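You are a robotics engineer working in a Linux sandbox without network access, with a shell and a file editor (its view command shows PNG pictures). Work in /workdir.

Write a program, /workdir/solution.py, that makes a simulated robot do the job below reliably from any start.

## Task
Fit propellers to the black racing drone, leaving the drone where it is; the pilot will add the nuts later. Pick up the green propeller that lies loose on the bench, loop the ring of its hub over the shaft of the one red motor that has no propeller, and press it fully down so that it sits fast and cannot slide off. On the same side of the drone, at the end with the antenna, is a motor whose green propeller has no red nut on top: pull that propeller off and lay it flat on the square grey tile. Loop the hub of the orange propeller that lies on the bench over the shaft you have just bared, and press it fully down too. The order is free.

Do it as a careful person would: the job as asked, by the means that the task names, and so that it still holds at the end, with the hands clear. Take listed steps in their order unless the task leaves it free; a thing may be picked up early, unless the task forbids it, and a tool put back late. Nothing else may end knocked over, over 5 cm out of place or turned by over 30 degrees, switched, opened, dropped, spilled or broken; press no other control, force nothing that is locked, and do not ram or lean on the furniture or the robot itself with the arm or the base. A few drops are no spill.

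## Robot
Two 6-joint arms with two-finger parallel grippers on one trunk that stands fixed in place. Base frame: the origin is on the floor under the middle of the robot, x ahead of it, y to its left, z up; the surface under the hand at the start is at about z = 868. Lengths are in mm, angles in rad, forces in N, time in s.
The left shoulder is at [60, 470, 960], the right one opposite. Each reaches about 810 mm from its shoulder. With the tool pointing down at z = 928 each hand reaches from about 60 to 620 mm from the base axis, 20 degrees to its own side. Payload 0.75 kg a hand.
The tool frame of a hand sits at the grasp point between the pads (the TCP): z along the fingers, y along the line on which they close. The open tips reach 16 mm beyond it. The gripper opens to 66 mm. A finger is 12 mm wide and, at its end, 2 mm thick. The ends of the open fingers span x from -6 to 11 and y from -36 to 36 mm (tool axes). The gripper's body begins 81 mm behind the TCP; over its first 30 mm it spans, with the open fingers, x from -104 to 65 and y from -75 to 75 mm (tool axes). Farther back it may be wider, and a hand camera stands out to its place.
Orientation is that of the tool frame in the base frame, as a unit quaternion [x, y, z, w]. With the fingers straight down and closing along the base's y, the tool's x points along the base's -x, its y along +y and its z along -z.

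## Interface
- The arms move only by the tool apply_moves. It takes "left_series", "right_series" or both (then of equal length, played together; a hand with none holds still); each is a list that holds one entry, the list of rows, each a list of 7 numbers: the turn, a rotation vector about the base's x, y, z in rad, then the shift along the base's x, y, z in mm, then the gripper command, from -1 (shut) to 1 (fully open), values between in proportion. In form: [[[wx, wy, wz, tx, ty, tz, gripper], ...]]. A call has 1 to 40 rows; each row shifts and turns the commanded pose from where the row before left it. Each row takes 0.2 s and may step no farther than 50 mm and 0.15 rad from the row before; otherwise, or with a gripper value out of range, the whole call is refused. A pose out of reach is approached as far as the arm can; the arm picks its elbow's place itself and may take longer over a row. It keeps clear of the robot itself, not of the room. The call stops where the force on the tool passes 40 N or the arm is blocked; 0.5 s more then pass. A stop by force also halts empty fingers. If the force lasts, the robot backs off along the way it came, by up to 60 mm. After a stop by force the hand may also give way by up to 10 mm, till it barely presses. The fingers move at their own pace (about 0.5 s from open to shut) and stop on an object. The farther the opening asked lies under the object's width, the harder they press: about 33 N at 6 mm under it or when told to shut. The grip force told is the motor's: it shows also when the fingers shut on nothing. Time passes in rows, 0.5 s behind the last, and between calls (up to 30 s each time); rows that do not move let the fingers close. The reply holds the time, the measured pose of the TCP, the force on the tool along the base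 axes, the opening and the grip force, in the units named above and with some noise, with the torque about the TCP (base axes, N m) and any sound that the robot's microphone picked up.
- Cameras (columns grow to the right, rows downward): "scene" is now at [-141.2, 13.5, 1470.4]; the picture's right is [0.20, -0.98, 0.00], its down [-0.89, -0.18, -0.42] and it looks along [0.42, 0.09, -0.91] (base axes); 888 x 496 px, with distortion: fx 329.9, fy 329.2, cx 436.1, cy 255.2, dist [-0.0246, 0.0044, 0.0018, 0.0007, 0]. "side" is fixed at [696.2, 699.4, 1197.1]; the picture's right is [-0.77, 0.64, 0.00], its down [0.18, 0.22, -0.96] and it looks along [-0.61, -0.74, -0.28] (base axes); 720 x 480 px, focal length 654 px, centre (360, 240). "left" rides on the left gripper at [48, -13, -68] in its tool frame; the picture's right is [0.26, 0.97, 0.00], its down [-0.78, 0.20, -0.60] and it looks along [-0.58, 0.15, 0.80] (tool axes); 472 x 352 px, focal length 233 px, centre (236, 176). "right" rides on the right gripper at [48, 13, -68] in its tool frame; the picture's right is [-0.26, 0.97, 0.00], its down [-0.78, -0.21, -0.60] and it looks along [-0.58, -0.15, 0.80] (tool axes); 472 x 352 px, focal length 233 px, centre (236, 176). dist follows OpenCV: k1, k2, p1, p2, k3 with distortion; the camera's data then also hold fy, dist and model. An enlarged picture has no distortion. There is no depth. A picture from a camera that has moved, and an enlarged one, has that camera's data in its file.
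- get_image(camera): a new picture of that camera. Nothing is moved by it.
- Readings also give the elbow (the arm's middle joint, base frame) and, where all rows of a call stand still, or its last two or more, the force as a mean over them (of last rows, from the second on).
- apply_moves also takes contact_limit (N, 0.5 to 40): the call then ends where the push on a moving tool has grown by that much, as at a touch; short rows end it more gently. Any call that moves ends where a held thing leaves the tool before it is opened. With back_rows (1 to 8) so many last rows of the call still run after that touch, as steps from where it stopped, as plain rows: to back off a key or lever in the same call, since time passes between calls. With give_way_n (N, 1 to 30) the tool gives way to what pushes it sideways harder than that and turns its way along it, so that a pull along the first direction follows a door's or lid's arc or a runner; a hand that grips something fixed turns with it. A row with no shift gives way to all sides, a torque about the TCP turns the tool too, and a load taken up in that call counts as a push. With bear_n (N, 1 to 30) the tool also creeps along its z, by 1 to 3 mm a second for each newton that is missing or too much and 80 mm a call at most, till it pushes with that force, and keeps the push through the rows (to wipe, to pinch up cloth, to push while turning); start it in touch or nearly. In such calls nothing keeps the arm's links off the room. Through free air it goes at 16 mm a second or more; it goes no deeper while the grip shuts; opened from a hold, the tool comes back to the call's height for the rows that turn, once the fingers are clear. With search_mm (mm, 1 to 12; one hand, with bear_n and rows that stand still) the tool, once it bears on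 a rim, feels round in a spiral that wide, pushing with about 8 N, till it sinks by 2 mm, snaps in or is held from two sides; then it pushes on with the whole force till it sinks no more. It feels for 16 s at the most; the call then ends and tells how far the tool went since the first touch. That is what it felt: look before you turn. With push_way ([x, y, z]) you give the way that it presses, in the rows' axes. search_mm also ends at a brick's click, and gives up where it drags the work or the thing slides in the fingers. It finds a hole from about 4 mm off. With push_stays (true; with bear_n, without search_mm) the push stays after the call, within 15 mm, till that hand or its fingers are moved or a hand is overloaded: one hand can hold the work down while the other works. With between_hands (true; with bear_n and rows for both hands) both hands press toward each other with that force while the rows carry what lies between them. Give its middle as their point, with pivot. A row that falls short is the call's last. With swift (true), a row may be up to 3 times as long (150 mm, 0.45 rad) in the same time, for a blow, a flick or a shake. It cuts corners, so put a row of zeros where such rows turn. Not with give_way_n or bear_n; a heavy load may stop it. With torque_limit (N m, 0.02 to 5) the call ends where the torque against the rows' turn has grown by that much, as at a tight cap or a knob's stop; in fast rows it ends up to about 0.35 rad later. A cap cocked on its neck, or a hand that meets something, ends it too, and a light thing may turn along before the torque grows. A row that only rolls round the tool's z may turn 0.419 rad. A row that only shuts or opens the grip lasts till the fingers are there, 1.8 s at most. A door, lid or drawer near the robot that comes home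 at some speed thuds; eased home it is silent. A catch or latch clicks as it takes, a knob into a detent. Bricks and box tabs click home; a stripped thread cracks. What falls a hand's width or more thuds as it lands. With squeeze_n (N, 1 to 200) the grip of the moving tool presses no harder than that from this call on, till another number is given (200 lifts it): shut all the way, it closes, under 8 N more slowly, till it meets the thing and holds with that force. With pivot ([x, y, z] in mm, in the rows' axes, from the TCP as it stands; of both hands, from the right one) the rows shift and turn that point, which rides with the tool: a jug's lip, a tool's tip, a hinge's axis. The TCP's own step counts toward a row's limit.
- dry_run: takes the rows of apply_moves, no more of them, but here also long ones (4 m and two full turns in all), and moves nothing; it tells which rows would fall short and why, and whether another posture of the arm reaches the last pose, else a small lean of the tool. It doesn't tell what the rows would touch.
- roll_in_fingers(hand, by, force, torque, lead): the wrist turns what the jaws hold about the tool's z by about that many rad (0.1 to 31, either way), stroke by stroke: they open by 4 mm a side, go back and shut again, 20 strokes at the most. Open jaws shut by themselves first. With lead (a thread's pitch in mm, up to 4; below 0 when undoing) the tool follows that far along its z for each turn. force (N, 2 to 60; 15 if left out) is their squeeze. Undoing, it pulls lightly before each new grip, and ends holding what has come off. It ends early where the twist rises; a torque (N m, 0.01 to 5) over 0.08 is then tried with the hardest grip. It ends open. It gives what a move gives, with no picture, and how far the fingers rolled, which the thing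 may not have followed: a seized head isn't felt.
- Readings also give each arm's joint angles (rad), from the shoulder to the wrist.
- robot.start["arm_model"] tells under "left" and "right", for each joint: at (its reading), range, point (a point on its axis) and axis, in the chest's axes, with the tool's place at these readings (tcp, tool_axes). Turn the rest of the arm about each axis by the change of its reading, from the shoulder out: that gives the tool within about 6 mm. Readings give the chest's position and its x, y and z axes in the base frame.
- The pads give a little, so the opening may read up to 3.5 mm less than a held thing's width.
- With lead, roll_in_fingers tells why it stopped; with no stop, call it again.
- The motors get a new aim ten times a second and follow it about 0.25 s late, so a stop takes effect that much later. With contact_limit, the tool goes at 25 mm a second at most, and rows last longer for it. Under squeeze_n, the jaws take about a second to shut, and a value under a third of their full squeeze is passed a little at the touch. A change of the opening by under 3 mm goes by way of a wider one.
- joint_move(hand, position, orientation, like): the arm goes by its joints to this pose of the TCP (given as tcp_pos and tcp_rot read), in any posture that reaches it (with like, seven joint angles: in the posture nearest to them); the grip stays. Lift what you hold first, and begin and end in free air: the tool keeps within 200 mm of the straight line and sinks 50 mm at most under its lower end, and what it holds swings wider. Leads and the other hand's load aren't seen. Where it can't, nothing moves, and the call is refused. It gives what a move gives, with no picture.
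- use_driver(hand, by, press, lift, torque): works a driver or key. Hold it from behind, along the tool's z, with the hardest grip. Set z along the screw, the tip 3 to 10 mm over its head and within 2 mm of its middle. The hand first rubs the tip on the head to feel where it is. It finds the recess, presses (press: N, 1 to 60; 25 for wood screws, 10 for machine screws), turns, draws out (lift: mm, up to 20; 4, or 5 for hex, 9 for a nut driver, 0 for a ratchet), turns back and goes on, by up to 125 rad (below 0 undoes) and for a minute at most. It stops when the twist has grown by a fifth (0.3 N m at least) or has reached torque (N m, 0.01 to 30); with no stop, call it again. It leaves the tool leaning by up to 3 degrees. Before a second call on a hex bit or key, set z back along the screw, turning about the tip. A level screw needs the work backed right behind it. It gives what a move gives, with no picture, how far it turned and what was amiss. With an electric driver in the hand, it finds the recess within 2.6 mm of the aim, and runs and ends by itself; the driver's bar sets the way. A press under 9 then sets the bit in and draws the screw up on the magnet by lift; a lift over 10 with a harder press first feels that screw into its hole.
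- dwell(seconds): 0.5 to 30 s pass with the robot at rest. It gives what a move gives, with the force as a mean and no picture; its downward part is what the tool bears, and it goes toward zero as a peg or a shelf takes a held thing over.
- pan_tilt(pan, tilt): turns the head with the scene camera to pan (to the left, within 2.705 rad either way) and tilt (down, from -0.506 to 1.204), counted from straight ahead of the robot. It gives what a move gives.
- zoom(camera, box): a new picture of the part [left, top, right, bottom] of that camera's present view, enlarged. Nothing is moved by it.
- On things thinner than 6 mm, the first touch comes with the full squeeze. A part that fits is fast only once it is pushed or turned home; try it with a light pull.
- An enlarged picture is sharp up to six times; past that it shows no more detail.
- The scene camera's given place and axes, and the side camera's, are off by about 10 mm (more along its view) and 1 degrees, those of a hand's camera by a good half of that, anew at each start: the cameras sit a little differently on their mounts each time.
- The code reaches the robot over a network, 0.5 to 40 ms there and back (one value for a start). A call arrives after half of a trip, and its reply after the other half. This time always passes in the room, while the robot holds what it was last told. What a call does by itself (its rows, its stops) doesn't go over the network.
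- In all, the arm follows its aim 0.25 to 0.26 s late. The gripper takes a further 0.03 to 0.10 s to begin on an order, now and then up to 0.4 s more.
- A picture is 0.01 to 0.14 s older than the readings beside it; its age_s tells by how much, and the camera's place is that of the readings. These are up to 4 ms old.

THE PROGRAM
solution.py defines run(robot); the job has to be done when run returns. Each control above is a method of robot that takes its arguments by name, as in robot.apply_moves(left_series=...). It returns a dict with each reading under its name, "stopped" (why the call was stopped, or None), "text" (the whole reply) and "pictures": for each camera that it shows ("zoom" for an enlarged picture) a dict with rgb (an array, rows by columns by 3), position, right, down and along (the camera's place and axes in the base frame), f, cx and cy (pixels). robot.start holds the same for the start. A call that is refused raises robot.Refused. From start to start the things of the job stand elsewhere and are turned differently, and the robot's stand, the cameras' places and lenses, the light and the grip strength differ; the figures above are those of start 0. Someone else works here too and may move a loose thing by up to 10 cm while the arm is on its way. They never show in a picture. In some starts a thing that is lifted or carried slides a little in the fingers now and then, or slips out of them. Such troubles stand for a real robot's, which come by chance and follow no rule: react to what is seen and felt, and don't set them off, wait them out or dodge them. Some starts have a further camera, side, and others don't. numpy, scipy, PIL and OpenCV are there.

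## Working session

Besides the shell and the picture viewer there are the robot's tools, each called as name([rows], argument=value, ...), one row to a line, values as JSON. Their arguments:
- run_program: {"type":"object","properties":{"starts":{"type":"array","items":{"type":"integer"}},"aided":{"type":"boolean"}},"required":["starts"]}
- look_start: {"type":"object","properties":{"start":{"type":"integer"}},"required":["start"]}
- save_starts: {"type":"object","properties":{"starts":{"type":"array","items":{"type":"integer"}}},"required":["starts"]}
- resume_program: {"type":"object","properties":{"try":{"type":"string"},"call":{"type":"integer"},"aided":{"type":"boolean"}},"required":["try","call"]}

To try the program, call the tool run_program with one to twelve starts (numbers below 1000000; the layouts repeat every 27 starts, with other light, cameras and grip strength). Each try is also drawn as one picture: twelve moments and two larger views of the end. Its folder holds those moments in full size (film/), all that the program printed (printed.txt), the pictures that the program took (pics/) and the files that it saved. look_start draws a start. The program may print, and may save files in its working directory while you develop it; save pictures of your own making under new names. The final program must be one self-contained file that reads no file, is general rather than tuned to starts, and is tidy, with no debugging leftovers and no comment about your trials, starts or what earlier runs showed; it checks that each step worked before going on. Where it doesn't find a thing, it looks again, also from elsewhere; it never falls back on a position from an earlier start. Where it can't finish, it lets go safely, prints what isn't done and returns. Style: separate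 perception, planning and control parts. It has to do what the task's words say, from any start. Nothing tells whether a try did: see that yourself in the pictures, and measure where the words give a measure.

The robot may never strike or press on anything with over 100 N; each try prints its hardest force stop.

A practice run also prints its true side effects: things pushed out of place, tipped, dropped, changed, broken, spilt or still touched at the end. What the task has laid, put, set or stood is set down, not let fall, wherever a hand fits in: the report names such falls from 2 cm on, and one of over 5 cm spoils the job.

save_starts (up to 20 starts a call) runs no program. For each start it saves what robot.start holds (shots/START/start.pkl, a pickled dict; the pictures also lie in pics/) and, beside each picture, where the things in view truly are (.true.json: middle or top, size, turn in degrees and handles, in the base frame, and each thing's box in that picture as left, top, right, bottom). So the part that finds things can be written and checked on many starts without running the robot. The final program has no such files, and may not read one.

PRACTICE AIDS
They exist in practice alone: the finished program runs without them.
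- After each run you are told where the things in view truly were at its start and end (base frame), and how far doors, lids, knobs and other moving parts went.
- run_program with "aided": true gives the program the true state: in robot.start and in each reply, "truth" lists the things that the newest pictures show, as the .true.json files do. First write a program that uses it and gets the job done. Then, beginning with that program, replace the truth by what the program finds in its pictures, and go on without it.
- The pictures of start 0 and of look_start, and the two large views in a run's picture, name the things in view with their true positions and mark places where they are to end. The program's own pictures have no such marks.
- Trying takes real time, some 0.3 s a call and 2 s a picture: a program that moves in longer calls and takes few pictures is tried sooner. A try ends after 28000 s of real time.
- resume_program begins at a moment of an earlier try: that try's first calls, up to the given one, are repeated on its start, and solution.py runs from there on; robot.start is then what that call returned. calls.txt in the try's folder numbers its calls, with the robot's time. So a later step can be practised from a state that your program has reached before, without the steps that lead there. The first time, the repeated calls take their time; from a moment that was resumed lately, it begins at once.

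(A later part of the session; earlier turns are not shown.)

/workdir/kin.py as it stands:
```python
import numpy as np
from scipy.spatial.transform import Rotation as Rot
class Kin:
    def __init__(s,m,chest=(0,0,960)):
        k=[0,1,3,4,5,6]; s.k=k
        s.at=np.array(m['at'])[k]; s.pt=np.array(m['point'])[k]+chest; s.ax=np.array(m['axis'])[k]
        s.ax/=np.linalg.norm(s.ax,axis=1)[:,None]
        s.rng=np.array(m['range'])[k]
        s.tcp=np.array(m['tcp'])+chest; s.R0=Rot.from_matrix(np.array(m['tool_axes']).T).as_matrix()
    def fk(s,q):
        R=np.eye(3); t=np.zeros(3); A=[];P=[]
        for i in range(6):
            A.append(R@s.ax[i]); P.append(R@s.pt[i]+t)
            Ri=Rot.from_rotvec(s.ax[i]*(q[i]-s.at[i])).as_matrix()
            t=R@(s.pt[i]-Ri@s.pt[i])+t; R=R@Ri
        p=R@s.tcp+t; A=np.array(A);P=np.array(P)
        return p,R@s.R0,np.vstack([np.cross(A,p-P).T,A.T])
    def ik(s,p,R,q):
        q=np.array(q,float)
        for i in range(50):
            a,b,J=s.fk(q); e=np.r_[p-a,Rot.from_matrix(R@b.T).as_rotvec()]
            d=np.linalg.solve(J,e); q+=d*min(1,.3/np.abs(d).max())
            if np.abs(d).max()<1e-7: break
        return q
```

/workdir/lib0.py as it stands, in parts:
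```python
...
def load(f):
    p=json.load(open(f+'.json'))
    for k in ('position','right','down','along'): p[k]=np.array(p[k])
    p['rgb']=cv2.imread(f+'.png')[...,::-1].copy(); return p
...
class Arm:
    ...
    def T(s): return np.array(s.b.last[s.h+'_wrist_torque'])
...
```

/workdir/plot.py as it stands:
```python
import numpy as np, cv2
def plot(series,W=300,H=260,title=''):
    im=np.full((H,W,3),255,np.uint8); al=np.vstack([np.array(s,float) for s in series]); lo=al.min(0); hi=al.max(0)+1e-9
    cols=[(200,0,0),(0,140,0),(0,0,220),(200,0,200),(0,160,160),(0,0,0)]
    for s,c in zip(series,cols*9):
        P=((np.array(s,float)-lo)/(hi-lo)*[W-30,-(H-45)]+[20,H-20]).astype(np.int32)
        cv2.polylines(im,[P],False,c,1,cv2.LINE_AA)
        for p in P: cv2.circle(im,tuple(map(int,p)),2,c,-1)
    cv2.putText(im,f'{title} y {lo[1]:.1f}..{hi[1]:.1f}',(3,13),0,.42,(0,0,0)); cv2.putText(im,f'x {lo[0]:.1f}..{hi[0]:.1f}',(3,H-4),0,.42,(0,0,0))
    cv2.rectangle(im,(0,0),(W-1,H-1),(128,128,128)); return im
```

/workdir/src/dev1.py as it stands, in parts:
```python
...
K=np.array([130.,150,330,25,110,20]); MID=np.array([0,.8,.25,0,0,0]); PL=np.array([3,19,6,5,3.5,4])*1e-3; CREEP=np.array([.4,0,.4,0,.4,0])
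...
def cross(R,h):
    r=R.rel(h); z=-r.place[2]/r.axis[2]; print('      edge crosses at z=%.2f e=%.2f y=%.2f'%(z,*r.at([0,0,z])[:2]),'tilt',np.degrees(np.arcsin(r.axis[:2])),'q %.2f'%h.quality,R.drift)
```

run_program(starts=[0], aided=true)

```text
start 0: the program ran to its end; ended at 65 s after 63 calls; force stops 0; side effects: prop fl is still touched; prop fl does not stay where it was left; picture: runs/017_start0/film.png
truly, at the start (base frame, mm): front left motor middle [183.0, 89.0, 889.0], turned to -0.0 degrees (shut 0.0, open 360.0); rear left propeller middle [310.0, -25.0, 901.0], turned -90.0 degrees; fireproof tile middle [299.0, 375.0, 871.0], turned -90.0 degrees; rear left motor middle [298.0, -30.0, 889.0], turned to -0.0 degrees (shut 0.0, open 360.0); drone antenna middle [404.0, 41.0, 940.0], turned -135.0 degrees; racing drone middle [321.0, 99.0, 887.0], turned -135.0 degrees; drone battery socket middle [396.0, 11.0, 889.0], turned to -0.0 degrees (shut 0.0, open 25.0); front right propeller nut middle [357.0, 244.0, 905.0], turned -85.0 degrees; front right propeller middle [350.0, 255.0, 899.0], turned -85.0 degrees; rear right propeller nut middle [448.0, 112.0, 908.0], turned -90.0 degrees; front right motor middle [345.0, 239.0, 890.0], turned to -0.0 degrees (shut 0.0, open 360.0); rear right propeller middle [447.0, 98.0, 901.0], turned -90.0 degrees; front left propeller middle [305.0, -172.0, 873.0], turned -30.0 degrees; rear right motor middle [448.0, 112.0, 889.0], turned to -0.0 degrees (shut 0.0, open 360.0); anticlockwise spare propeller middle [339.0, -285.0, 873.0], turned -90.0 degrees; plywood strip middle [452.0, -133.0, 877.0], turned -117.0 degrees
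truly, at the end (base frame, mm): front left motor middle [182.0, 88.0, 880.0], turned to 2.2 degrees (shut 0.0, open 360.0); rear left propeller middle [307.0, -25.0, 903.0], turned -90.0 degrees; fireproof tile middle [299.0, 375.0, 871.0], turned -90.0 degrees; rear left motor middle [297.0, -30.0, 889.0], turned to 0.0 degrees (shut 0.0, open 360.0); front left propeller middle [183.0, 102.0, 906.0], turned 27.0 degrees; racing drone middle [320.0, 99.0, 892.0], turned -134.0 degrees; drone battery socket middle [394.0, 11.0, 899.0], turned to -0.0 degrees (shut 0.0, open 25.0); front right motor middle [343.0, 239.0, 898.0], turned to 0.0 degrees (shut 0.0, open 360.0); front right propeller nut middle [353.0, 244.0, 914.0], turned -87.0 degrees; front right propeller middle [346.0, 255.0, 908.0], turned -87.0 degrees; drone antenna middle [397.0, 40.0, 951.0], turned -134.0 degrees; rear right propeller nut middle [444.0, 112.0, 924.0], turned -90.0 degrees; rear right propeller middle [443.0, 98.0, 917.0], turned -90.0 degrees; rear right motor middle [446.0, 113.0, 905.0], turned to 0.0 degrees (shut 0.0, open 360.0); tape wad middle [485.0, 152.0, 871.0], turned -90.0 degrees; pencil middle [420.0, 460.0, 872.0], turned -30.0 degrees
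truly, parts that move: front left motor turns from 0 (shut) to 360 (open) degrees: -0 at the start, -0 to 2.2 on the way, 2.2 at the end; rear left motor turns from 0 (shut) to 360 (open) degrees: -0 at the start, -0 to -0 on the way, 0 at the end; drone battery socket turns from 0 (shut) to 25 (open) degrees: -0 at the start, -0 to -0 on the way, -0 at the end; front right motor turns from 0 (shut) to 360 (open) degrees: -0 at the start, -0 to -0 on the way, 0 at the end; rear right motor turns from 0 (shut) to 360 (open) degrees: -0 at the start, -0 to -0 on the way, 0 at the end
 ] q 0.86 [-0.15 -0.26  0.5 ]
#32 over right tip [167.54  74.64 940.  ] F [ 1.  -0.1  5.7] w 12.6 grip 6.5
#33 aside hub [166.59  73.99 935.61] tilt [ 0.49 -0.33] q 0.86 in tool [-3.72  0.14  3.11] [29.78 -0.87] drift [0.08 0.53 0.2 ]
#34 aside motor [174.62  90.54 907.9 ] tilt [ 0.13 -0.05] q 0.71 top [174.66  90.53 925.3 ]
      hub in motor [ -8.29 -16.52  27.6 ] tilt [ 0.36 -0.29] F [ 1.  -0.1  5.7]
#36 aside2 hub [161.92  75.55 930.32] tilt [0.24 0.62] q 0.86 in tool [-3.68  0.17  3.06] [29.79 -0.98] drift [0.36 0.62 0.27]
#37 aside2 motor [174.68  90.5  908.93] tilt [0.24 0.19] q 0.64 top [174.76  90.56 926.33]
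      hub in motor [-12.85 -15.02  21.28] tilt [0.   0.43] F [  0.  -16.7  -2.3]
   settle 3 [ 0.12 -0.26  0.28] F [ -1.8 -13.1  -1.4]
#41 above hub [174.93  91.43 930.76] tilt [0.48 0.53] q 0.86 in tool [-3.72  0.14  3.06] [30.13 -0.66] drift [0.32 0.6  0.12]
#42 above motor [174.37  90.51 907.96] tilt [-0.47  0.91] q 0.66 top [174.22  90.78 925.36]
      hub in motor [ 0.75  0.57 22.81] tilt [ 0.95 -0.38] F [ -1.8 -13.1  -1.4]
   settle 5 [ 0.16 -0.33  0.43] F [-0.1  4.1 -0.2]
#49 above2 hub [174.86  91.37 928.34] tilt [0.63 0.88] q 0.89 in tool [-3.72  0.13  3.03] [30.29 -0.65] drift [0.26 0.48 0.32]
#50 above2 motor [174.51  90.43 908.34] tilt [-0.48  0.85] q 0.64 top [174.36  90.69 925.74]
      hub in motor [ 0.51  0.64 20.01] tilt [1.12 0.02] F [-0.1  4.1 -0.2]
#52 z16 right tip [175.72  91.77 930.25] F [-0.4  8.4  4.8] w 12.6 grip 6.4
#53 z16 hub [174.81  90.9  926.56] tilt [2.42 3.86] q 0.83 in tool [-3.95  0.21  2.78] [33.21 -1.35] drift [0.28 0.69 0.72]
#54 z16 motor [173.9   90.43 907.71] tilt [-1.19  0.63] q 0.66 top [173.53  90.62 925.11]
      hub in motor [ 1.31  0.26 18.83] tilt [3.61 3.24] F [-0.4  8.4  4.8]
#56 z12 right tip [175.82  93.22 928.67] F [-1.7  1.6  6.1] w 12.6 grip 6.7
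#57 z12 hub [174.86  91.89 924.59] tilt [5.29 8.82] q 0.82 in tool [-4.37  0.39  2.33] [38.07 -3.02] drift [0.48 0.75 0.2 ]
#58 z12 motor [173.66  90.89 906.46] tilt [-2.05  0.2 ] q 0.77 top [173.04  90.95 923.85]
      hub in motor [ 1.83  0.94 17.97] tilt [7.31 8.63] F [-1.7  1.6  6.1]
#60 z8 right tip [175.29  91.93 922.8 ] F [-1.4  3.1  7.4] w 12.6 grip 6.2
#61 z8 hub [173.88  90.44 918.67] tilt [ 6.35 10.08] q 0.82 in tool [-4.49  0.38  2.22] [39.38 -3.2 ] drift [0.14 0.69 0.12]
#62 z8 motor [173.99  88.95 904.55] tilt [ 1.44 -0.46] q 0.49 top [174.43  88.81 921.94]
      hub in motor [-0.46  1.6  14.1 ] tilt [ 4.92 10.54] F [-1.4  3.1  7.4]
```

View /workdir/runs/017_start0/sheet0.jpg

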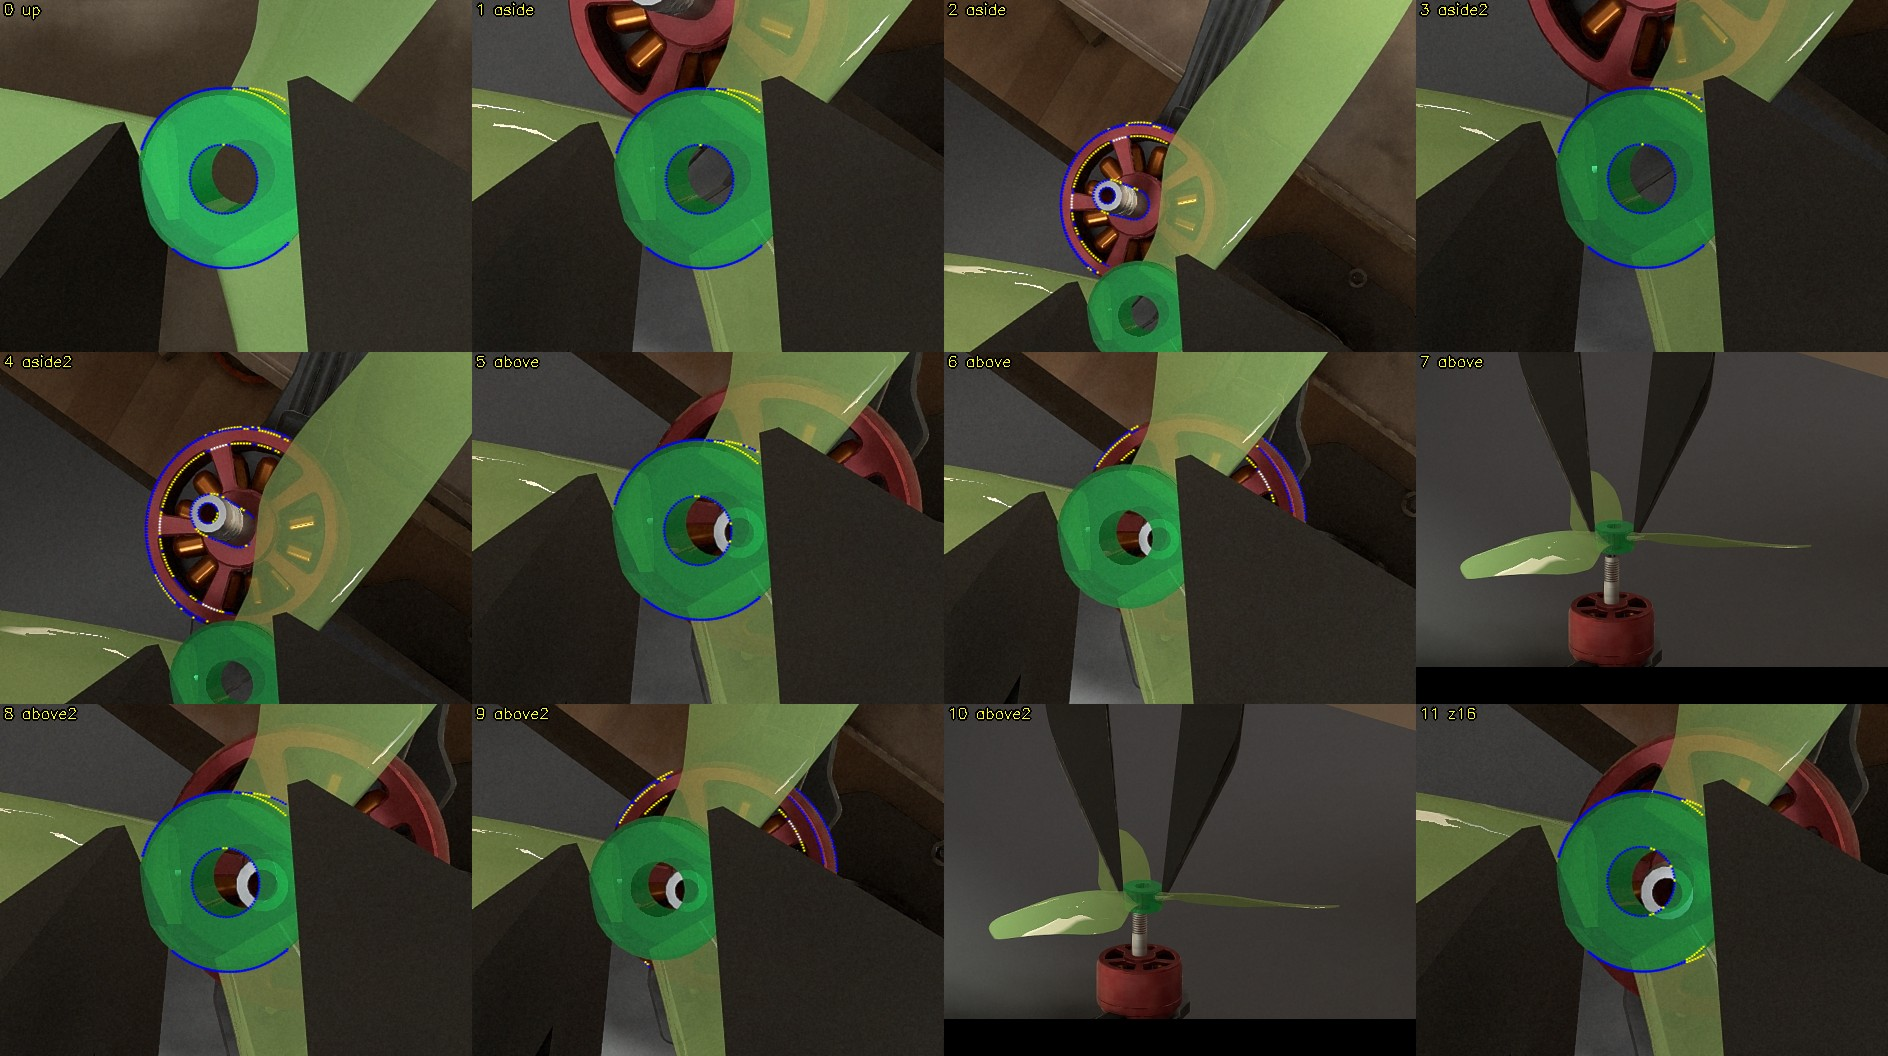

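View /workdir/runs/017_start0/sheet1.jpg

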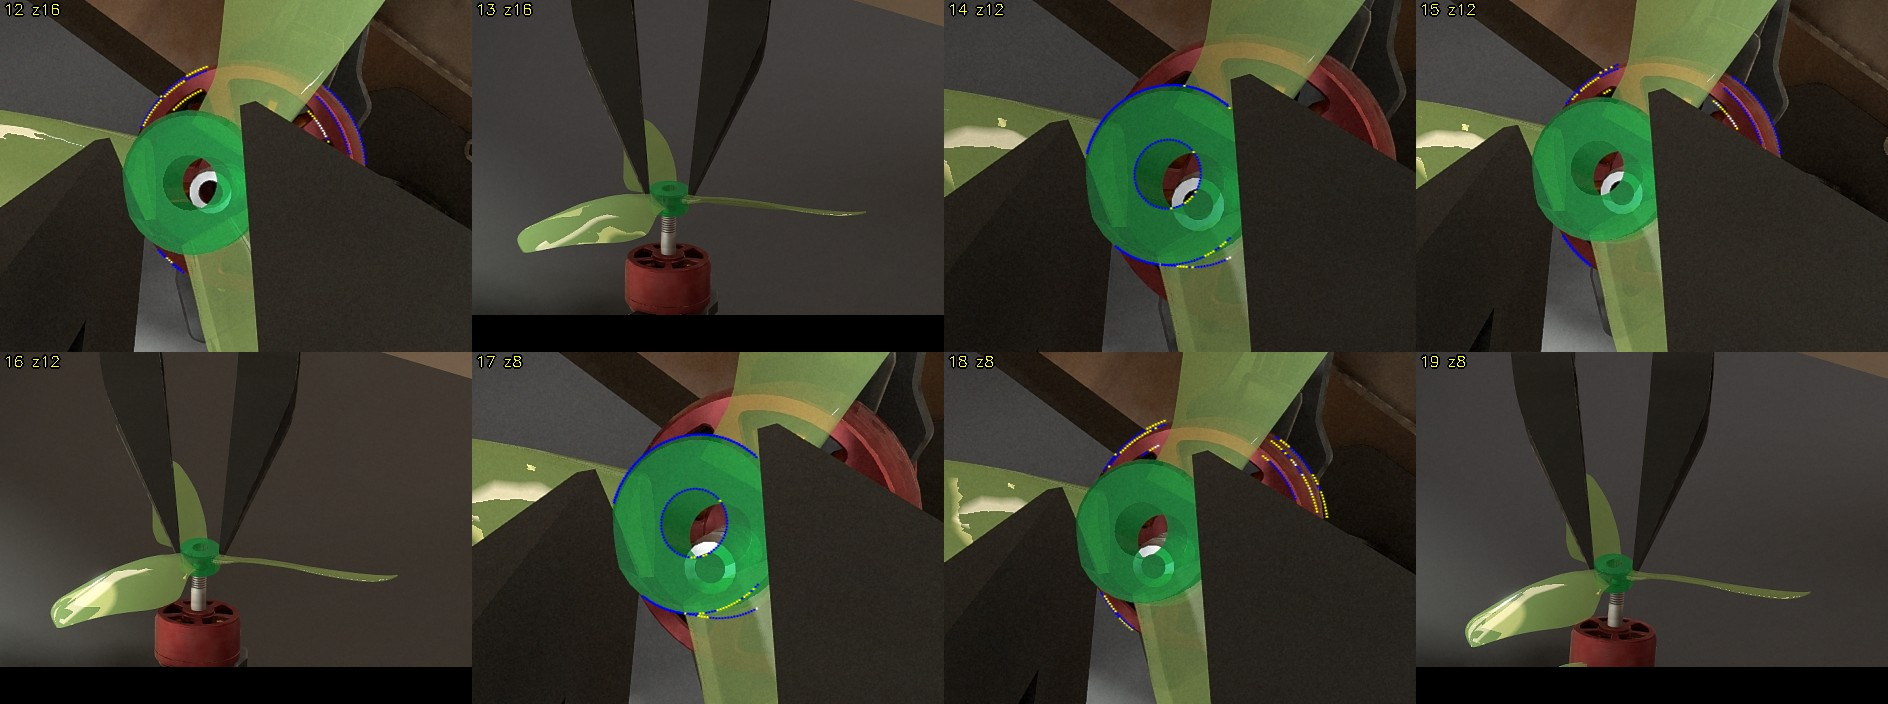

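```bash
cd /workdir && cat src/ctl0.py | head -80; cat an2.py; tail -5 runs/017_start0/calls.txt | cut -c1-600; head -30 runs/017_start0/printed.txt
```

```text
JOINT_PLAY = np.array([3.5, 19.0, 7.5, 5.0, 4.0, 4.0]) * 1e-3
OPEN_WIDTH = 66.0


class Rig:
    def __init__(self, robot):
        self.robot, self.state = robot, robot.start
        self.cameras = {n: View.of(p) for n, p in robot.start["pictures"].items()}
        self.left, self.right = Arm(self, "left"), Arm(self, "right")
        self.n = 0; self.truth = {}; self.note(robot.start)

    def note(self, r):
        t = r.get('truth') or []
        if isinstance(t, dict): t = t.get('things', [])
        for x in t: self.truth[x['name']] = x

    def call(self, name, **arguments):
        reply = getattr(self.robot, name)(**arguments)
        self.n += 1; self.note(reply)
        if "left_tcp_pos" in reply:
            self.state = reply
        return reply

    def zoom(self, name, camera, pixel, times):
        half = camera.size / times / 2
        middle = np.clip(pixel, half, camera.size - half)
        box = [*(middle - half).tolist(), *(middle + half).tolist()]
        return View.of(self.call("zoom", camera=name, box=box)["pictures"]["zoom"])


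class Arm:
    def __init__(self, rig, name):
        self.rig, self.name = rig, name
        start = rig.state
        self.chain = Chain(start["arm_model"][name], start["chest position"], start["chest axes"])
        camera = rig.cameras[name]
        self.mount = replace(camera, position=(camera.position - self.tcp) @ self.axes,
                             axes=self.axes.T @ camera.axes, rgb=None)
        self.lead = np.zeros(6)
        self.opening = OPEN_WIDTH

    def reading(self, key):
        return np.array(self.rig.state[f"{self.name}_{key}"], float)

    tcp = property(lambda self: self.reading("tcp_pos"))
    axes = property(lambda self: Rotation.from_quat(self.reading("tcp_rot")).as_matrix())
    joints = property(lambda self: self.reading("joint angles")[self.chain.used])
    width = property(lambda self: float(self.reading("width")))
    force = property(lambda self: self.reading("wrist_force"))

    @property
    def camera(self):
        return replace(self.mount, position=self.tcp + self.axes @ self.mount.position,
                       axes=self.axes @ self.mount.axes)

    def look(self, point, times):
        camera = self.camera
        return self.rig.zoom(self.name, camera, camera.project(point), times)

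    def play(self, steps, **options):
        grip = 2 * self.opening / OPEN_WIDTH - 1
        rows = [[*map(float, step), grip] for step in steps]
        before = self.joints
        reply = self.rig.call("apply_moves", **{f"{self.name}_series": [rows]}, **options)
        moved = self.joints - before
        jacobian = self.chain.forward(self.joints)[2]
        asked = np.linalg.lstsq(jacobian, np.roll(np.sum(steps, 0), 3), rcond=None)[0]
        self.lead = np.where(abs(moved) > 0.0025, np.sign(moved) * JOINT_PLAY,
                             np.clip(self.lead + asked - moved, -JOINT_PLAY, JOINT_PLAY))
        return reply

    def command_for(self, shift, tolerance):
        jacobian = self.chain.forward(self.joints)[2]
        inverse = np.linalg.pinv(jacobian)[:, :3]
        command = np.zeros(3)
        for _ in range(600):
            lead = self.lead + inverse @ command
            miss = shift - jacobian[:3] @ (lead - np.clip(lead, -JOINT_PLAY, JOINT_PLAY))
            miss -= np.clip(miss, -tolerance, tolerance)
            if np.linalg.norm(miss) < 0.02:
from lib0 import *
from kin import *
from plot import plot
import pickle
m,log=pickle.load(open('runs/006_start1/log.pkl','rb')); K=Kin(m['right'])
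def hub(p):
    a=p['rgb'].astype(float); g=(a[...,1]-a[...,0])/(a[...,1]+20)
    M=(g>.4).astype(np.uint8); n,l,st,c=cv2.connectedComponentsWithStats(M); k=1+np.argmax(st[1:,4])
    cs,_=cv2.findContours((l==k).astype(np.uint8),cv2.RETR_EXTERNAL,cv2.CHAIN_APPROX_NONE); mm=cv2.moments(cv2.convexHull(cs[0]))
    return np.array([mm['m10'],mm['m01']])/mm['m00']+.5, np.sqrt(mm['m00']/np.pi)
res=[]
for e in log:
    q=e['q'][K.k]; p,R,J=K.fk(q); e['c']=K.ik(e['cp'],e['cR'],q); e['tau']=J.T@np.r_[e['F']/1000,e['T']]
    res.append(np.r_[p-e['pos'],1000*Rot.from_matrix(R@Rot.from_quat(e['quat']).as_matrix().T).as_rotvec()])
print(np.mean(res,0),np.std(res,0))
rows=[]
for n in 'ab':
    r1=[];r2=[]
    for j in range(6):
        E=[e for e in log if e['t']==f'{n}{j}']; c0=E[-1]['c']
        r1.append(plot([[((e['c'][j]-c0[j])*1e3,(e['q'][K.k][k]-c0[k])*1e3) for e in E] for k in range(6)],title=f'{n}{j}'))
        r2.append(plot([[((e['c'][j]-c0[j])*1e3,e['tau'][k]) for e in E] for k in range(6)],title='tau'))
    rows+=[np.hstack(r1),np.hstack(r2)]
r=[]
for j in (0,3,5):
    E=[e for e in log if e['t']==f'a{j}']; P=np.array([onplane(e['pic'],hub(e['pic'])[0],872)[:2] for e in E])
    for k in (0,1): r.append(plot([[(e['q'][K.k][j]*1e3,p[k]) for e,p in zip(E,P)]],title=f'seen{k} j{j}'))
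rows.append(np.hstack(r))
cv2.imwrite('v/a.png',np.vstack(rows))
59 63.4 s zoom
60 65.1 s apply_moves
61 65.1 s zoom
62 65.3 s zoom
63 65.5 s zoom
right fingers [ 2.44 -7.85  5.37] [ 2.1  -7.75  5.59] 0.7658557472616861 66.1 17.9
#13 far hub [ 290.16 -170.76  879.89] tilt [-0.11 -0.13] q 0.79 in tool [-39.28 -16.77  39.7 ] [29.35 -0.9 ] drift [-0.1 -0.  -0. ]
   blades 0.41 71.5 1; 0.71 60.0 -1;
yaw -7.000000000000004
#15 near hub [ 291.73 -168.9   880.68] tilt [-0.46 -1.05] q 0.83 in tool [-7.8  -4.69 19.66] [28.43  1.29] drift [-0.09 -0.36  0.23]
   settle 3 [-0.14  0.09  0.14] F [-0.6 -6.8 -3.4]
#19 nearer hub [ 291.94 -168.71  880.56] tilt [ 0.01 -0.85] q 0.84 in tool [-7.47 -0.94 11.28] [28.82  1.77] drift [ 0.29 -0.23  0.18]
   settle 3 [0.08 0.63 0.43] F [-1.8 -6.6  2. ]
#23 nearest hub [ 291.72 -168.79  880.73] tilt [ 0.18 -0.73] q 0.83 in tool [-5.38 -0.94  7.31] [29.03  1.05] drift [ 0.12 -0.23  0.28]
      edge crosses at z=8.48 e=-1.08 y=-0.78 tilt [30.44  1.05] q 0.83 [ 0.12 -0.23  0.28]
#24 down right tip [ 293.73 -167.35  885.16] F [0.9 1.1 6.6] w 17.9 grip 0.1
#25 down hub [ 291.63 -168.46  880.82] tilt [0.65 0.61] q 0.79 in tool [-4.03  1.45  3.06] [29.47 -0.77] drift [-0.01  0.09  0.35]
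      edge crosses at z=3.57 e=-2.19 y=1.40 tilt [30.95 -0.77] q 0.79 [-0.01  0.09  0.35]
#26 shut right tip [ 293.81 -167.04  884.95] F [-0.1  2.1  7. ] w 12.6 grip 6.4
#27 shut hub [ 292.23 -166.95  880.79] tilt [0.72 0.8 ] q 0.87 in tool [-3.65  0.18  3.12] [29.52 -1.03] drift [-0.    0.08  0.38]
      edge crosses at z=3.64 e=-1.77 y=0.12 tilt [31.01 -1.03] q 0.87 [-0.    0.08  0.38]
#28 up right tip [ 292.67 -166.87  894.64] F [ 2.   1.2 -8.9] w 12.6 grip 6.8
#29 up hub [ 290.91 -167.12  890.7 ] tilt [1.77 2.65] q 0.86 in tool [-3.58  0.04  3.08] [29.45 -1.1 ] drift [-0.15 -0.26  0.5 ]
      edge crosses at z=3.59 e=-1.74 y=-0.03 tilt [30.93 -1.1 ] q 0.86 [-0.15 -0.26  0.5 ]
#32 over right tip [167.54  74.64 940.  ] F [ 1.  -0.1  5.7] w 12.6 grip 6.5
#33 aside hub [166.59  73.99 935.61] tilt [ 0.49 -0.33] q 0.86 in tool [-3.72  0.14  3.11] [29.78 -0.87] drift [0.08 0.53 0.2 ]
#34 aside motor [174.62  90.54 907.9 ] tilt [ 0.13 -0.05] q 0.71 top [174.66  90.53 925.3 ]
      hub in motor [ -8.29 -16.52  27.6 ] tilt [ 0.36 -0.29] F [ 1.  -0.1  5.7]
#36 aside2 hub [161.92  75.55 930.32] tilt [0.24 0.62] q 0.86 in tool [-3.68  0.17  3.06] [29.79 -0.98] drift [0.36 0.62 0.27]
#37 aside2 motor [174.68  90.5  908.93] tilt [0.24 0.19] q 0.64 top [174.76  90.56 926.33]
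      hub in motor [-12.85 -15.02  21.28] tilt [0.   0.43] F [  0.  -16.7  -2.3]
   settle 3 [ 0.12 -0.26  0.28] F [ -1.8 -13.1  -1.4]
#41 above hub [174.93  91.43 930.76] tilt [0.48 0.53] q 0.86 in tool [-3.72  0.14  3.06] [30.13 -0.66] drift [0.32 0.6  0.12]
#42 above motor [174.37  90.51 907.96] tilt [-0.47  0.91] q 0.66 top [174.22  90.78 925.36]
      hub in motor [ 0.75  0.57 22.81] tilt [ 0.95 -0.38] F [ -1.8 -13.1  -1.4]
```

```bash
cd /workdir && ls runs/005_start0 runs/006_start1 runs/008_start2 runs/009_start3; head -c 2500 runs/008_start2/printed.txt; python3 - <<'EOF'
import pickle
s=pickle.load(open('/workdir/shots/0/start.pkl','rb'))
for k,v in s.items():
    if k not in('pictures','text'): print(k,v)
EOF
```

```text
runs/005_start0:
calls.txt
film
film.png
log.pkl
pics
printed.txt
solution.py

runs/006_start1:
calls.txt
film
film.png
log.pkl
pics
printed.txt
solution.py

runs/008_start2:
calls.txt
film
film.png
log.pkl
pics
printed.txt
solution.py

runs/009_start3:
calls.txt
film
film.png
pics
printed.txt
solution.py
stopped None
time_s 0.0
left_tcp_pos [274.6, 93.8, 1057.1]
left_tcp_rot [0.001, 1.0, 0.004, -0.003]
left_wrist_force [0.1, 0.4, -0.1]
left_wrist_torque [0.03, 0.03, 0.01]
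left_width 66.1
left_finger_force 0.1
left_joint angles [1.052, 0.265, 0.0, 1.229, 0.0, 1.658, 1.049]
left_elbow [128.0, 352.0, 1234.1]
right_tcp_pos [315.3, -161.1, 1109.4]
right_tcp_rot [-0.001, 1.0, -0.003, -0.004]
right_wrist_force [0.3, -0.4, -0.1]
right_wrist_torque [-0.01, 0.04, 0.0]
right_width 66.1
right_finger_force 0.1
right_joint angles [0.88, 0.171, 0.0, 1.187, 0.002, 1.794, 0.878]
right_elbow [129.9, -386.2, 1246.1]
chest position [-0.0, 0.1, 960.0]
chest axes [[1.0, 0.0, 0.0], [0.0, 1.0, 0.0], [0.0, 0.0, 1.0]]
head pan, tilt [0.202, 1.133]
arm_model {'left': {'at': [1.05191, 0.26564, 0.0, 1.22889, 0.0007, 1.65841, 1.04912], 'range': [[-3.05433, 3.05433], [-1.81514, 1.22173], [0.0, 0.0], [0.03491, 3.10669], [-3.05433, 3.05433], [-1.8326, 2.19911], [-3.05433, 3.05433]], 'point': [[60.0, 470.0, -48.0], [60.0, 470.0, 0.0], [60.0, 470.0, 0.0], [127.5, 351.7, 273.8], [226.4, 178.5, 289.1], [275.9, 91.9, 296.7], [275.2, 92.9, 192.0]], 'axis': [[0.0, 0.0, -1.0], [0.8684, 0.4959, 0.0], [0.0, 0.0, 0.0], [0.8684, 0.4959, 0.0], [-0.4944, 0.8659, -0.0762], [0.8684, 0.4958, -0.0007], [0.0063, -0.0096, 0.9999]], 'slides': [False, False, False, False, False, False, False], 'tcp': [274.7, 93.9, 97.0], 'tool_axes': [[-1.0, 0.0021, 0.0055], [0.0021, 1.0, 0.0096], [-0.0055, 0.0096, -0.9999]]}, 'right': {'at': [0.8793, 0.17052, 0.0, 1.18647, 0.00192, 1.79455, 0.8772], 'range': [[-3.05433, 3.05433], [-1.81514, 1.22173], [0.0, 0.0], [0.03491, 3.10669], [-3.05433, 3.05433], [-1.8326, 2.19911], [-3.05433, 3.05433]], 'point': [[60.0, -470.0, -48.1], [60.0, -470.0, 0.0], [60.0, -470.0, 0.0], [129.9, -385.6, 285.5], [254.6, -235.0, 327.9], [316.9, -159.7, 349.1], [316.1, -160.4, 244.4]], 'axis': [[0.0, 0.0, 1.0], [-0.7702, 0.6378, 0.0], [0.0, 0.0, 0.0], [-0.7702, 0.6378, 0.0], [0.6233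, 0.7527, 0.212], [-0.7705, 0.6374, 0.0019], [-0.008, -0.0066, -0.9999]], 'slides': [False, False, False, False, False, False, False], 'tcp': [315.4, -161.1, 149.4], 'tool_axes': [[-1.0, -0.0016, 0.0072], [-0.0017, 1.0, -0.0066], [-0.0072, -0.0066, -1.0]]}}
```

```bash
cd /workdir && python3 an2.py; sed -n '/^def run/,$p' runs/006_start1/solution.py; cat kin.py plot.py; sed -n '/^def run/,$p;/^def job/,$p' runs/008_start2/solution.py | head -70; cat an3.py
```

```text
[-0.11 -0.02  0.01 -0.07  0.04 -0.04] [0.32 0.23 0.34 1.15 1.04 1.05]
def run(robot):
    b=Bot(robot); R=b.Rt; L=b.L; log=[]; K=Kin(robot.start['arm_model']['right'])
    hub=np.array(b.truth['front left propeller']['centre'])-[1.7,12.9,0]
    mot=np.array(b.truth['front left motor']['centre'])
    def rec(t,pic=False):
        p=b.look('right',hub,1.5) if pic else None
        log.append(dict(t=t,time=b.last['time_s'],cp=R.cp.copy(),cR=R.cR.copy(),pos=R.pos,quat=b.last['right_tcp_rot'],q=R.q,F=R.F,T=R.T,pic=p,elbow=b.last['right_elbow']))
    L.go([300,350,1100])
    for name,p,Rr in (('a',hub+[0,0,90],toolR(np.radians(240))),('b',mot+[0,0,80],toolR(np.radians(250),-.4))):
        R.go([p[0],p[1],1050],Rr); R.go(p,Rr)
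        c0=K.ik(R.cp,R.cR,R.q[K.k])
        for j,(st,n) in enumerate(((.002,8),(.005,8),(.004,7),(.008,7),(.004,7),(.004,7))):
            c=c0.copy()
            for sg,m in ((1,n),(-1,2*n),(1,n)):
                for i in range(m):
                    c[j]+=sg*st; pp,RR,_=K.fk(c); R.go(pp,RR); rec(f'{name}{j}',name=='a' and j in(0,3,5))
    pickle.dump((robot.start['arm_model'],log),open('log.pkl','wb'))
import numpy as np
from scipy.spatial.transform import Rotation as Rot
class Kin:
    def __init__(s,m,chest=(0,0,960)):
        k=[0,1,3,4,5,6]; s.k=k
        s.at=np.array(m['at'])[k]; s.pt=np.array(m['point'])[k]+chest; s.ax=np.array(m['axis'])[k]
        s.ax/=np.linalg.norm(s.ax,axis=1)[:,None]
        s.rng=np.array(m['range'])[k]
        s.tcp=np.array(m['tcp'])+chest; s.R0=Rot.from_matrix(np.array(m['tool_axes']).T).as_matrix()
    def fk(s,q):
        R=np.eye(3); t=np.zeros(3); A=[];P=[]
        for i in range(6):
            A.append(R@s.ax[i]); P.append(R@s.pt[i]+t)
            Ri=Rot.from_rotvec(s.ax[i]*(q[i]-s.at[i])).as_matrix()
            t=R@(s.pt[i]-Ri@s.pt[i])+t; R=R@Ri
        p=R@s.tcp+t; A=np.array(A);P=np.array(P)
        return p,R@s.R0,np.vstack([np.cross(A,p-P).T,A.T])
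    def ik(s,p,R,q):
        q=np.array(q,float)
        for i in range(50):
            a,b,J=s.fk(q); e=np.r_[p-a,Rot.from_matrix(R@b.T).as_rotvec()]
            d=np.linalg.solve(J,e); q+=d*min(1,.3/np.abs(d).max())
            if np.abs(d).max()<1e-7: break
        return q
import numpy as np, cv2
def plot(series,W=300,H=260,title=''):
    im=np.full((H,W,3),255,np.uint8); al=np.vstack([np.array(s,float) for s in series]); lo=al.min(0); hi=al.max(0)+1e-9
    cols=[(200,0,0),(0,140,0),(0,0,220),(200,0,200),(0,160,160),(0,0,0)]
    for s,c in zip(series,cols*9):
        P=((np.array(s,float)-lo)/(hi-lo)*[W-30,-(H-45)]+[20,H-20]).astype(np.int32)
        cv2.polylines(im,[P],False,c,1,cv2.LINE_AA)
        for p in P: cv2.circle(im,tuple(map(int,p)),2,c,-1)
    cv2.putText(im,f'{title} y {lo[1]:.1f}..{hi[1]:.1f}',(3,13),0,.42,(0,0,0)); cv2.putText(im,f'x {lo[0]:.1f}..{hi[0]:.1f}',(3,H-4),0,.42,(0,0,0))
    cv2.rectangle(im,(0,0),(W-1,H-1),(128,128,128)); return im
def run(robot):
    b=Bot(robot); R=b.Rt; L=b.L; log=[]; K=Kin(robot.start['arm_model']['right'])
    def rec(t):
        log.append(dict(t=t,time=b.last['time_s'],cp=R.cp.copy(),cR=R.cR.copy(),pos=R.pos,quat=b.last['right_tcp_rot'],q=R.q,F=R.F,T=R.T,elbow=b.last['right_elbow']))
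    L.go([300,350,1100])
    R.go([300,-100,1030],toolR(np.radians(240),-.2))
    for n,d in (('x',[1,0,0]),('y',[0,1,0]),('z',[0,0,-1])):
        d=np.array(d,float); R.by(d*20,step=5)
        for i in range(50): R.by(d*.15); rec(n)
    R.by([0,0,-10],step=3)
    for i in range(30): R.by([0,0,-.15],n=4); rec('z4')
    R.go(R.cp,Rot.from_rotvec([0,0,.05]).as_matrix()@R.cR)
    for i in range(40): R.go(R.cp,Rot.from_rotvec([0,0,.001]).as_matrix()@R.cR); rec('r')
    for i in range(20): R.by([0,0,.01*(-1)**i]); rec('0')
    pickle.dump((robot.start['arm_model'],log),open('log.pkl','wb'))
from lib0 import *
from kin import *
from plot import plot
import pickle
rows=[]
for f,sel in (('runs/005_start0/log.pkl',lambda e:e['t'][0] in '012'),('runs/006_start1/log.pkl',lambda e:e['t'][0]=='a'),('runs/006_start1/log.pkl',lambda e:e['t'][0]=='b')):
    m,log=pickle.load(open(f,'rb')); K=Kin(m['right']); log=[e for e in log if sel(e)]
    U=[];W=[];TW=[]
    for e in log:
        q=e['q'][K.k]; p,R,J=K.fk(q); c=K.ik(e['cp'],e['cR'],q); U.append((c-q)*1e3); W.append(np.r_[e['F'],e['T']])
        wc=-199.7*R[:,2]; Jw=J[:3]+np.cross(J[3:].T,wc).T
        TW.append(Jw.T@e['F']/1000+J[3:].T@e['T'])
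    U=np.array(U);W=np.array(W);TW=np.array(TW)
    A=np.c_[U,np.ones(len(U))]; X=np.linalg.lstsq(A,TW,rcond=None)[0]; print(np.round(X.T*[1e3,1e3,1e3,1e3,1e3,1e3,1]),'res',(A@X-TW).std(0))
    A=np.c_[TW,np.ones(len(U))]; X=np.linalg.lstsq(A,U,rcond=None)[0]; print(X.T,'res',(A@X-U).std(0))
    rows.append(np.hstack([plot([np.c_[U[:,j],TW[:,j]]],title=str(j)) for j in range(6)]))
cv2.imwrite('v/a.png',np.vstack(rows))
```

View /workdir/v/a.png

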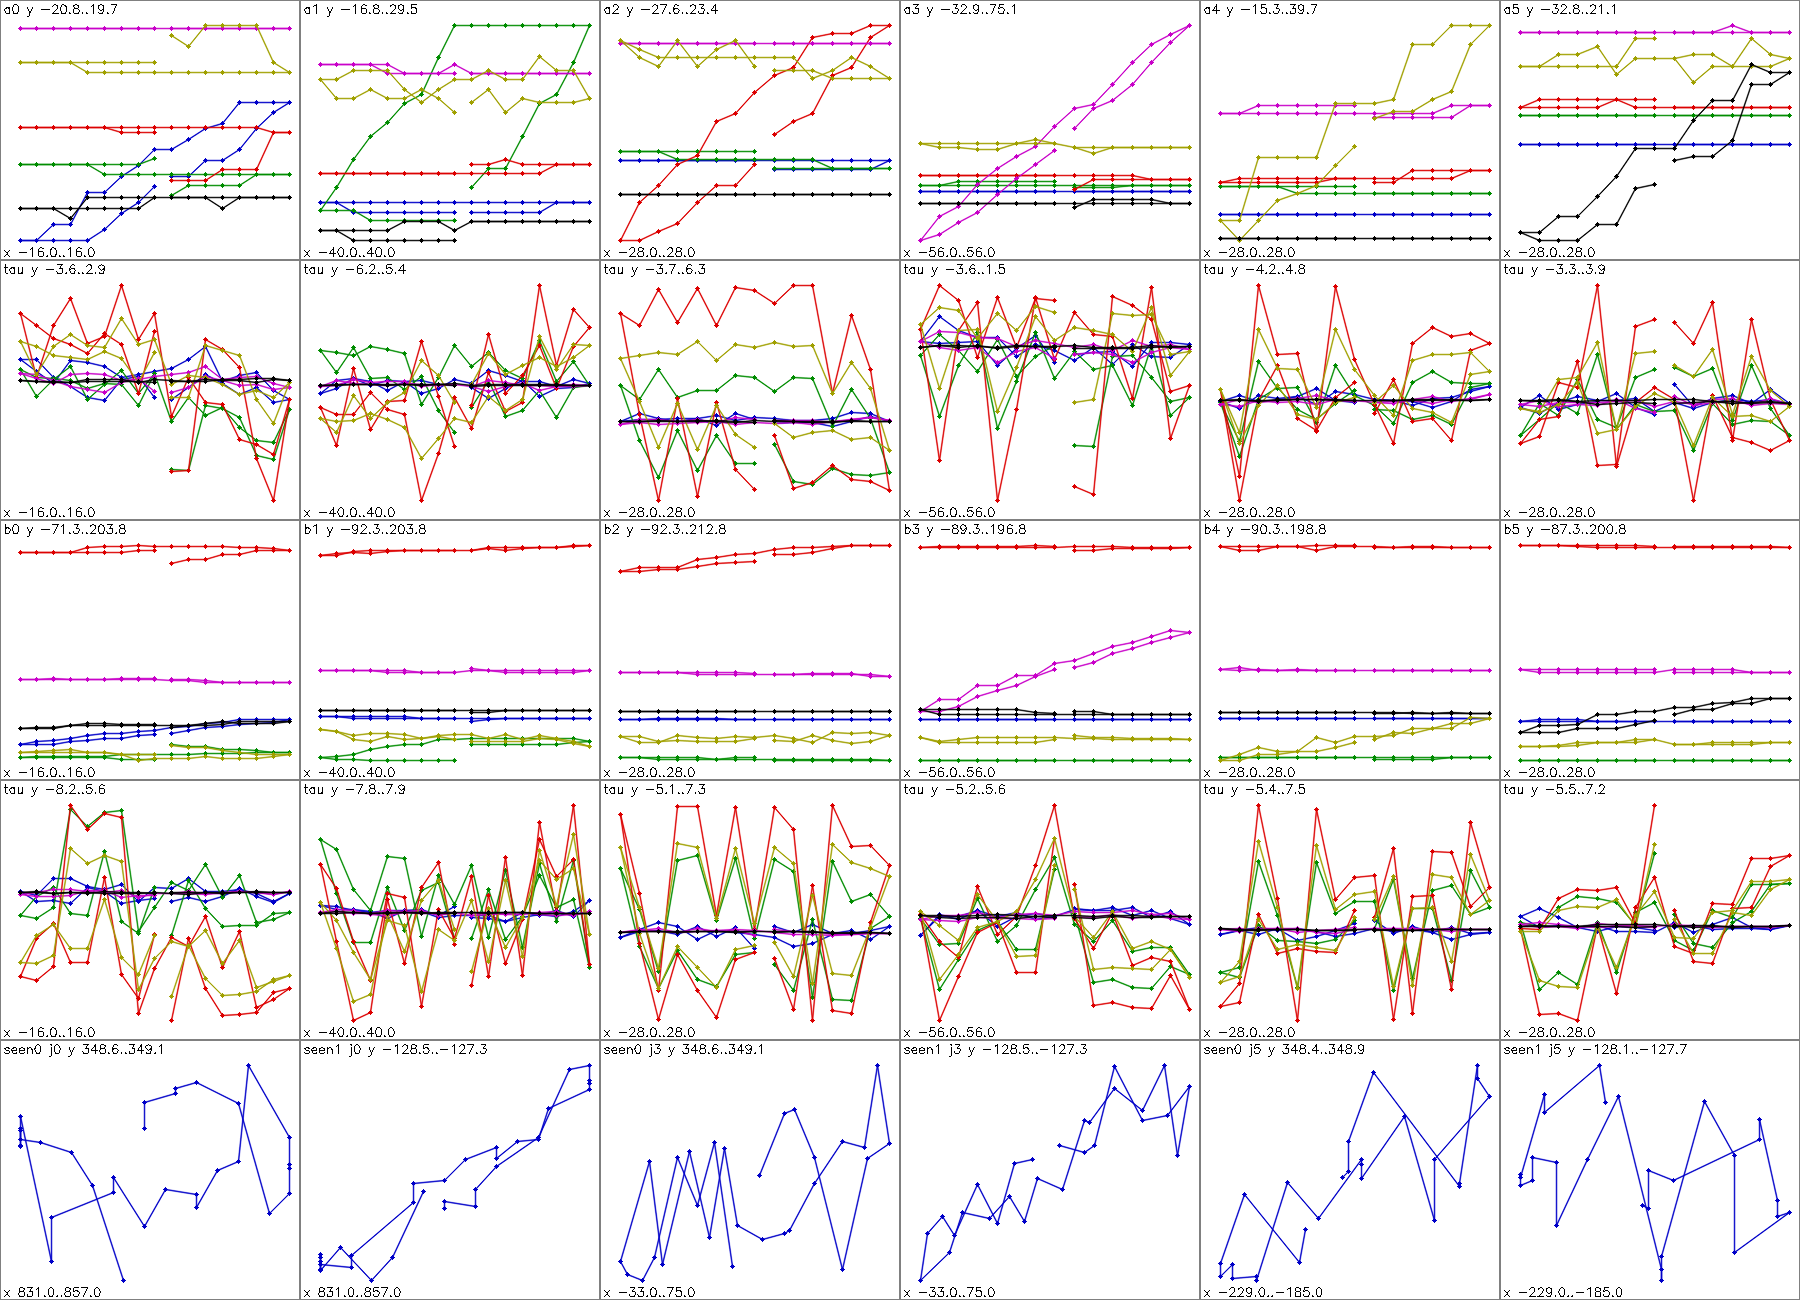

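```bash
cd /workdir && cat an4.py; python3 - <<'EOF'
from lib0 import *
from kin import *
from plot import plot
import pickle
m,log=pickle.load(open('runs/008_start2/log.pkl','rb')); K=Kin(m['right'])
rows=[[],[],[],[]]
for t in ('x','y','z','z4','r','0'):
    E=[e for e in log if e['t']==t]
    P=np.array([e['pos'] for e in E]); Q=np.array([e['q'][K.k] for e in E]); C=np.array([K.ik(e['cp'],e['cR'],e['q'][K.k]) for e in E])
    TW=[]
    for e in E:
        p,R,J=K.fk(e['q'][K.k]); Jw=J[:3]+np.cross(J[3:].T,-199.7*R[:,2]).T; TW.append(Jw.T@e['F']/1000+J[3:].T@e['T'])
    TW=np.array(TW); i=np.arange(len(E))
    rows[0].append(plot([np.c_[i,P[:,k]-P[0,k]] for k in range(3)],title=t+' pos'))
    rows[1].append(plot([np.c_[i,(Q[:,k]-Q[0,k])*1e3] for k in range(6)],title=t+' q'))
    rows[2].append(plot([np.c_[i,(C[:,k]-Q[:,k])*1e3] for k in range(6)],title=t+' lead'))
    rows[3].append(plot([np.c_[i,-TW[:,k]/[130.,150,330,25,110,20][k]*1e3] for k in range(6)],title=t+' tau/K'))
cv2.imwrite('v/a.png',np.vstack([np.hstack(r) for r in rows]))
EOF
```

```text
from lib0 import *
from kin import *
from plot import plot
import pickle,sys
m,log=pickle.load(open(sys.argv[1]+'/log.pkl','rb')); K=Kin(m['right']); r=[[],[],[]]
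for n in ('x','y','z','z4','r','0'):
    E=[e for e in log if e['t']==n]; i=np.arange(len(E))
    P=np.array([e['pos']-E[0]['pos'] for e in E]); Q=np.array([(e['q']-E[0]['q'])[K.k]*1e3 for e in E]); F=np.array([e['F'] for e in E])
    for k,A in enumerate((P,Q,F)): r[k].append(plot([np.c_[i,A[:,j]] for j in range(A.shape[1])],title=n))
cv2.imwrite('v/a.png',np.vstack([np.hstack(x) for x in r]))
```

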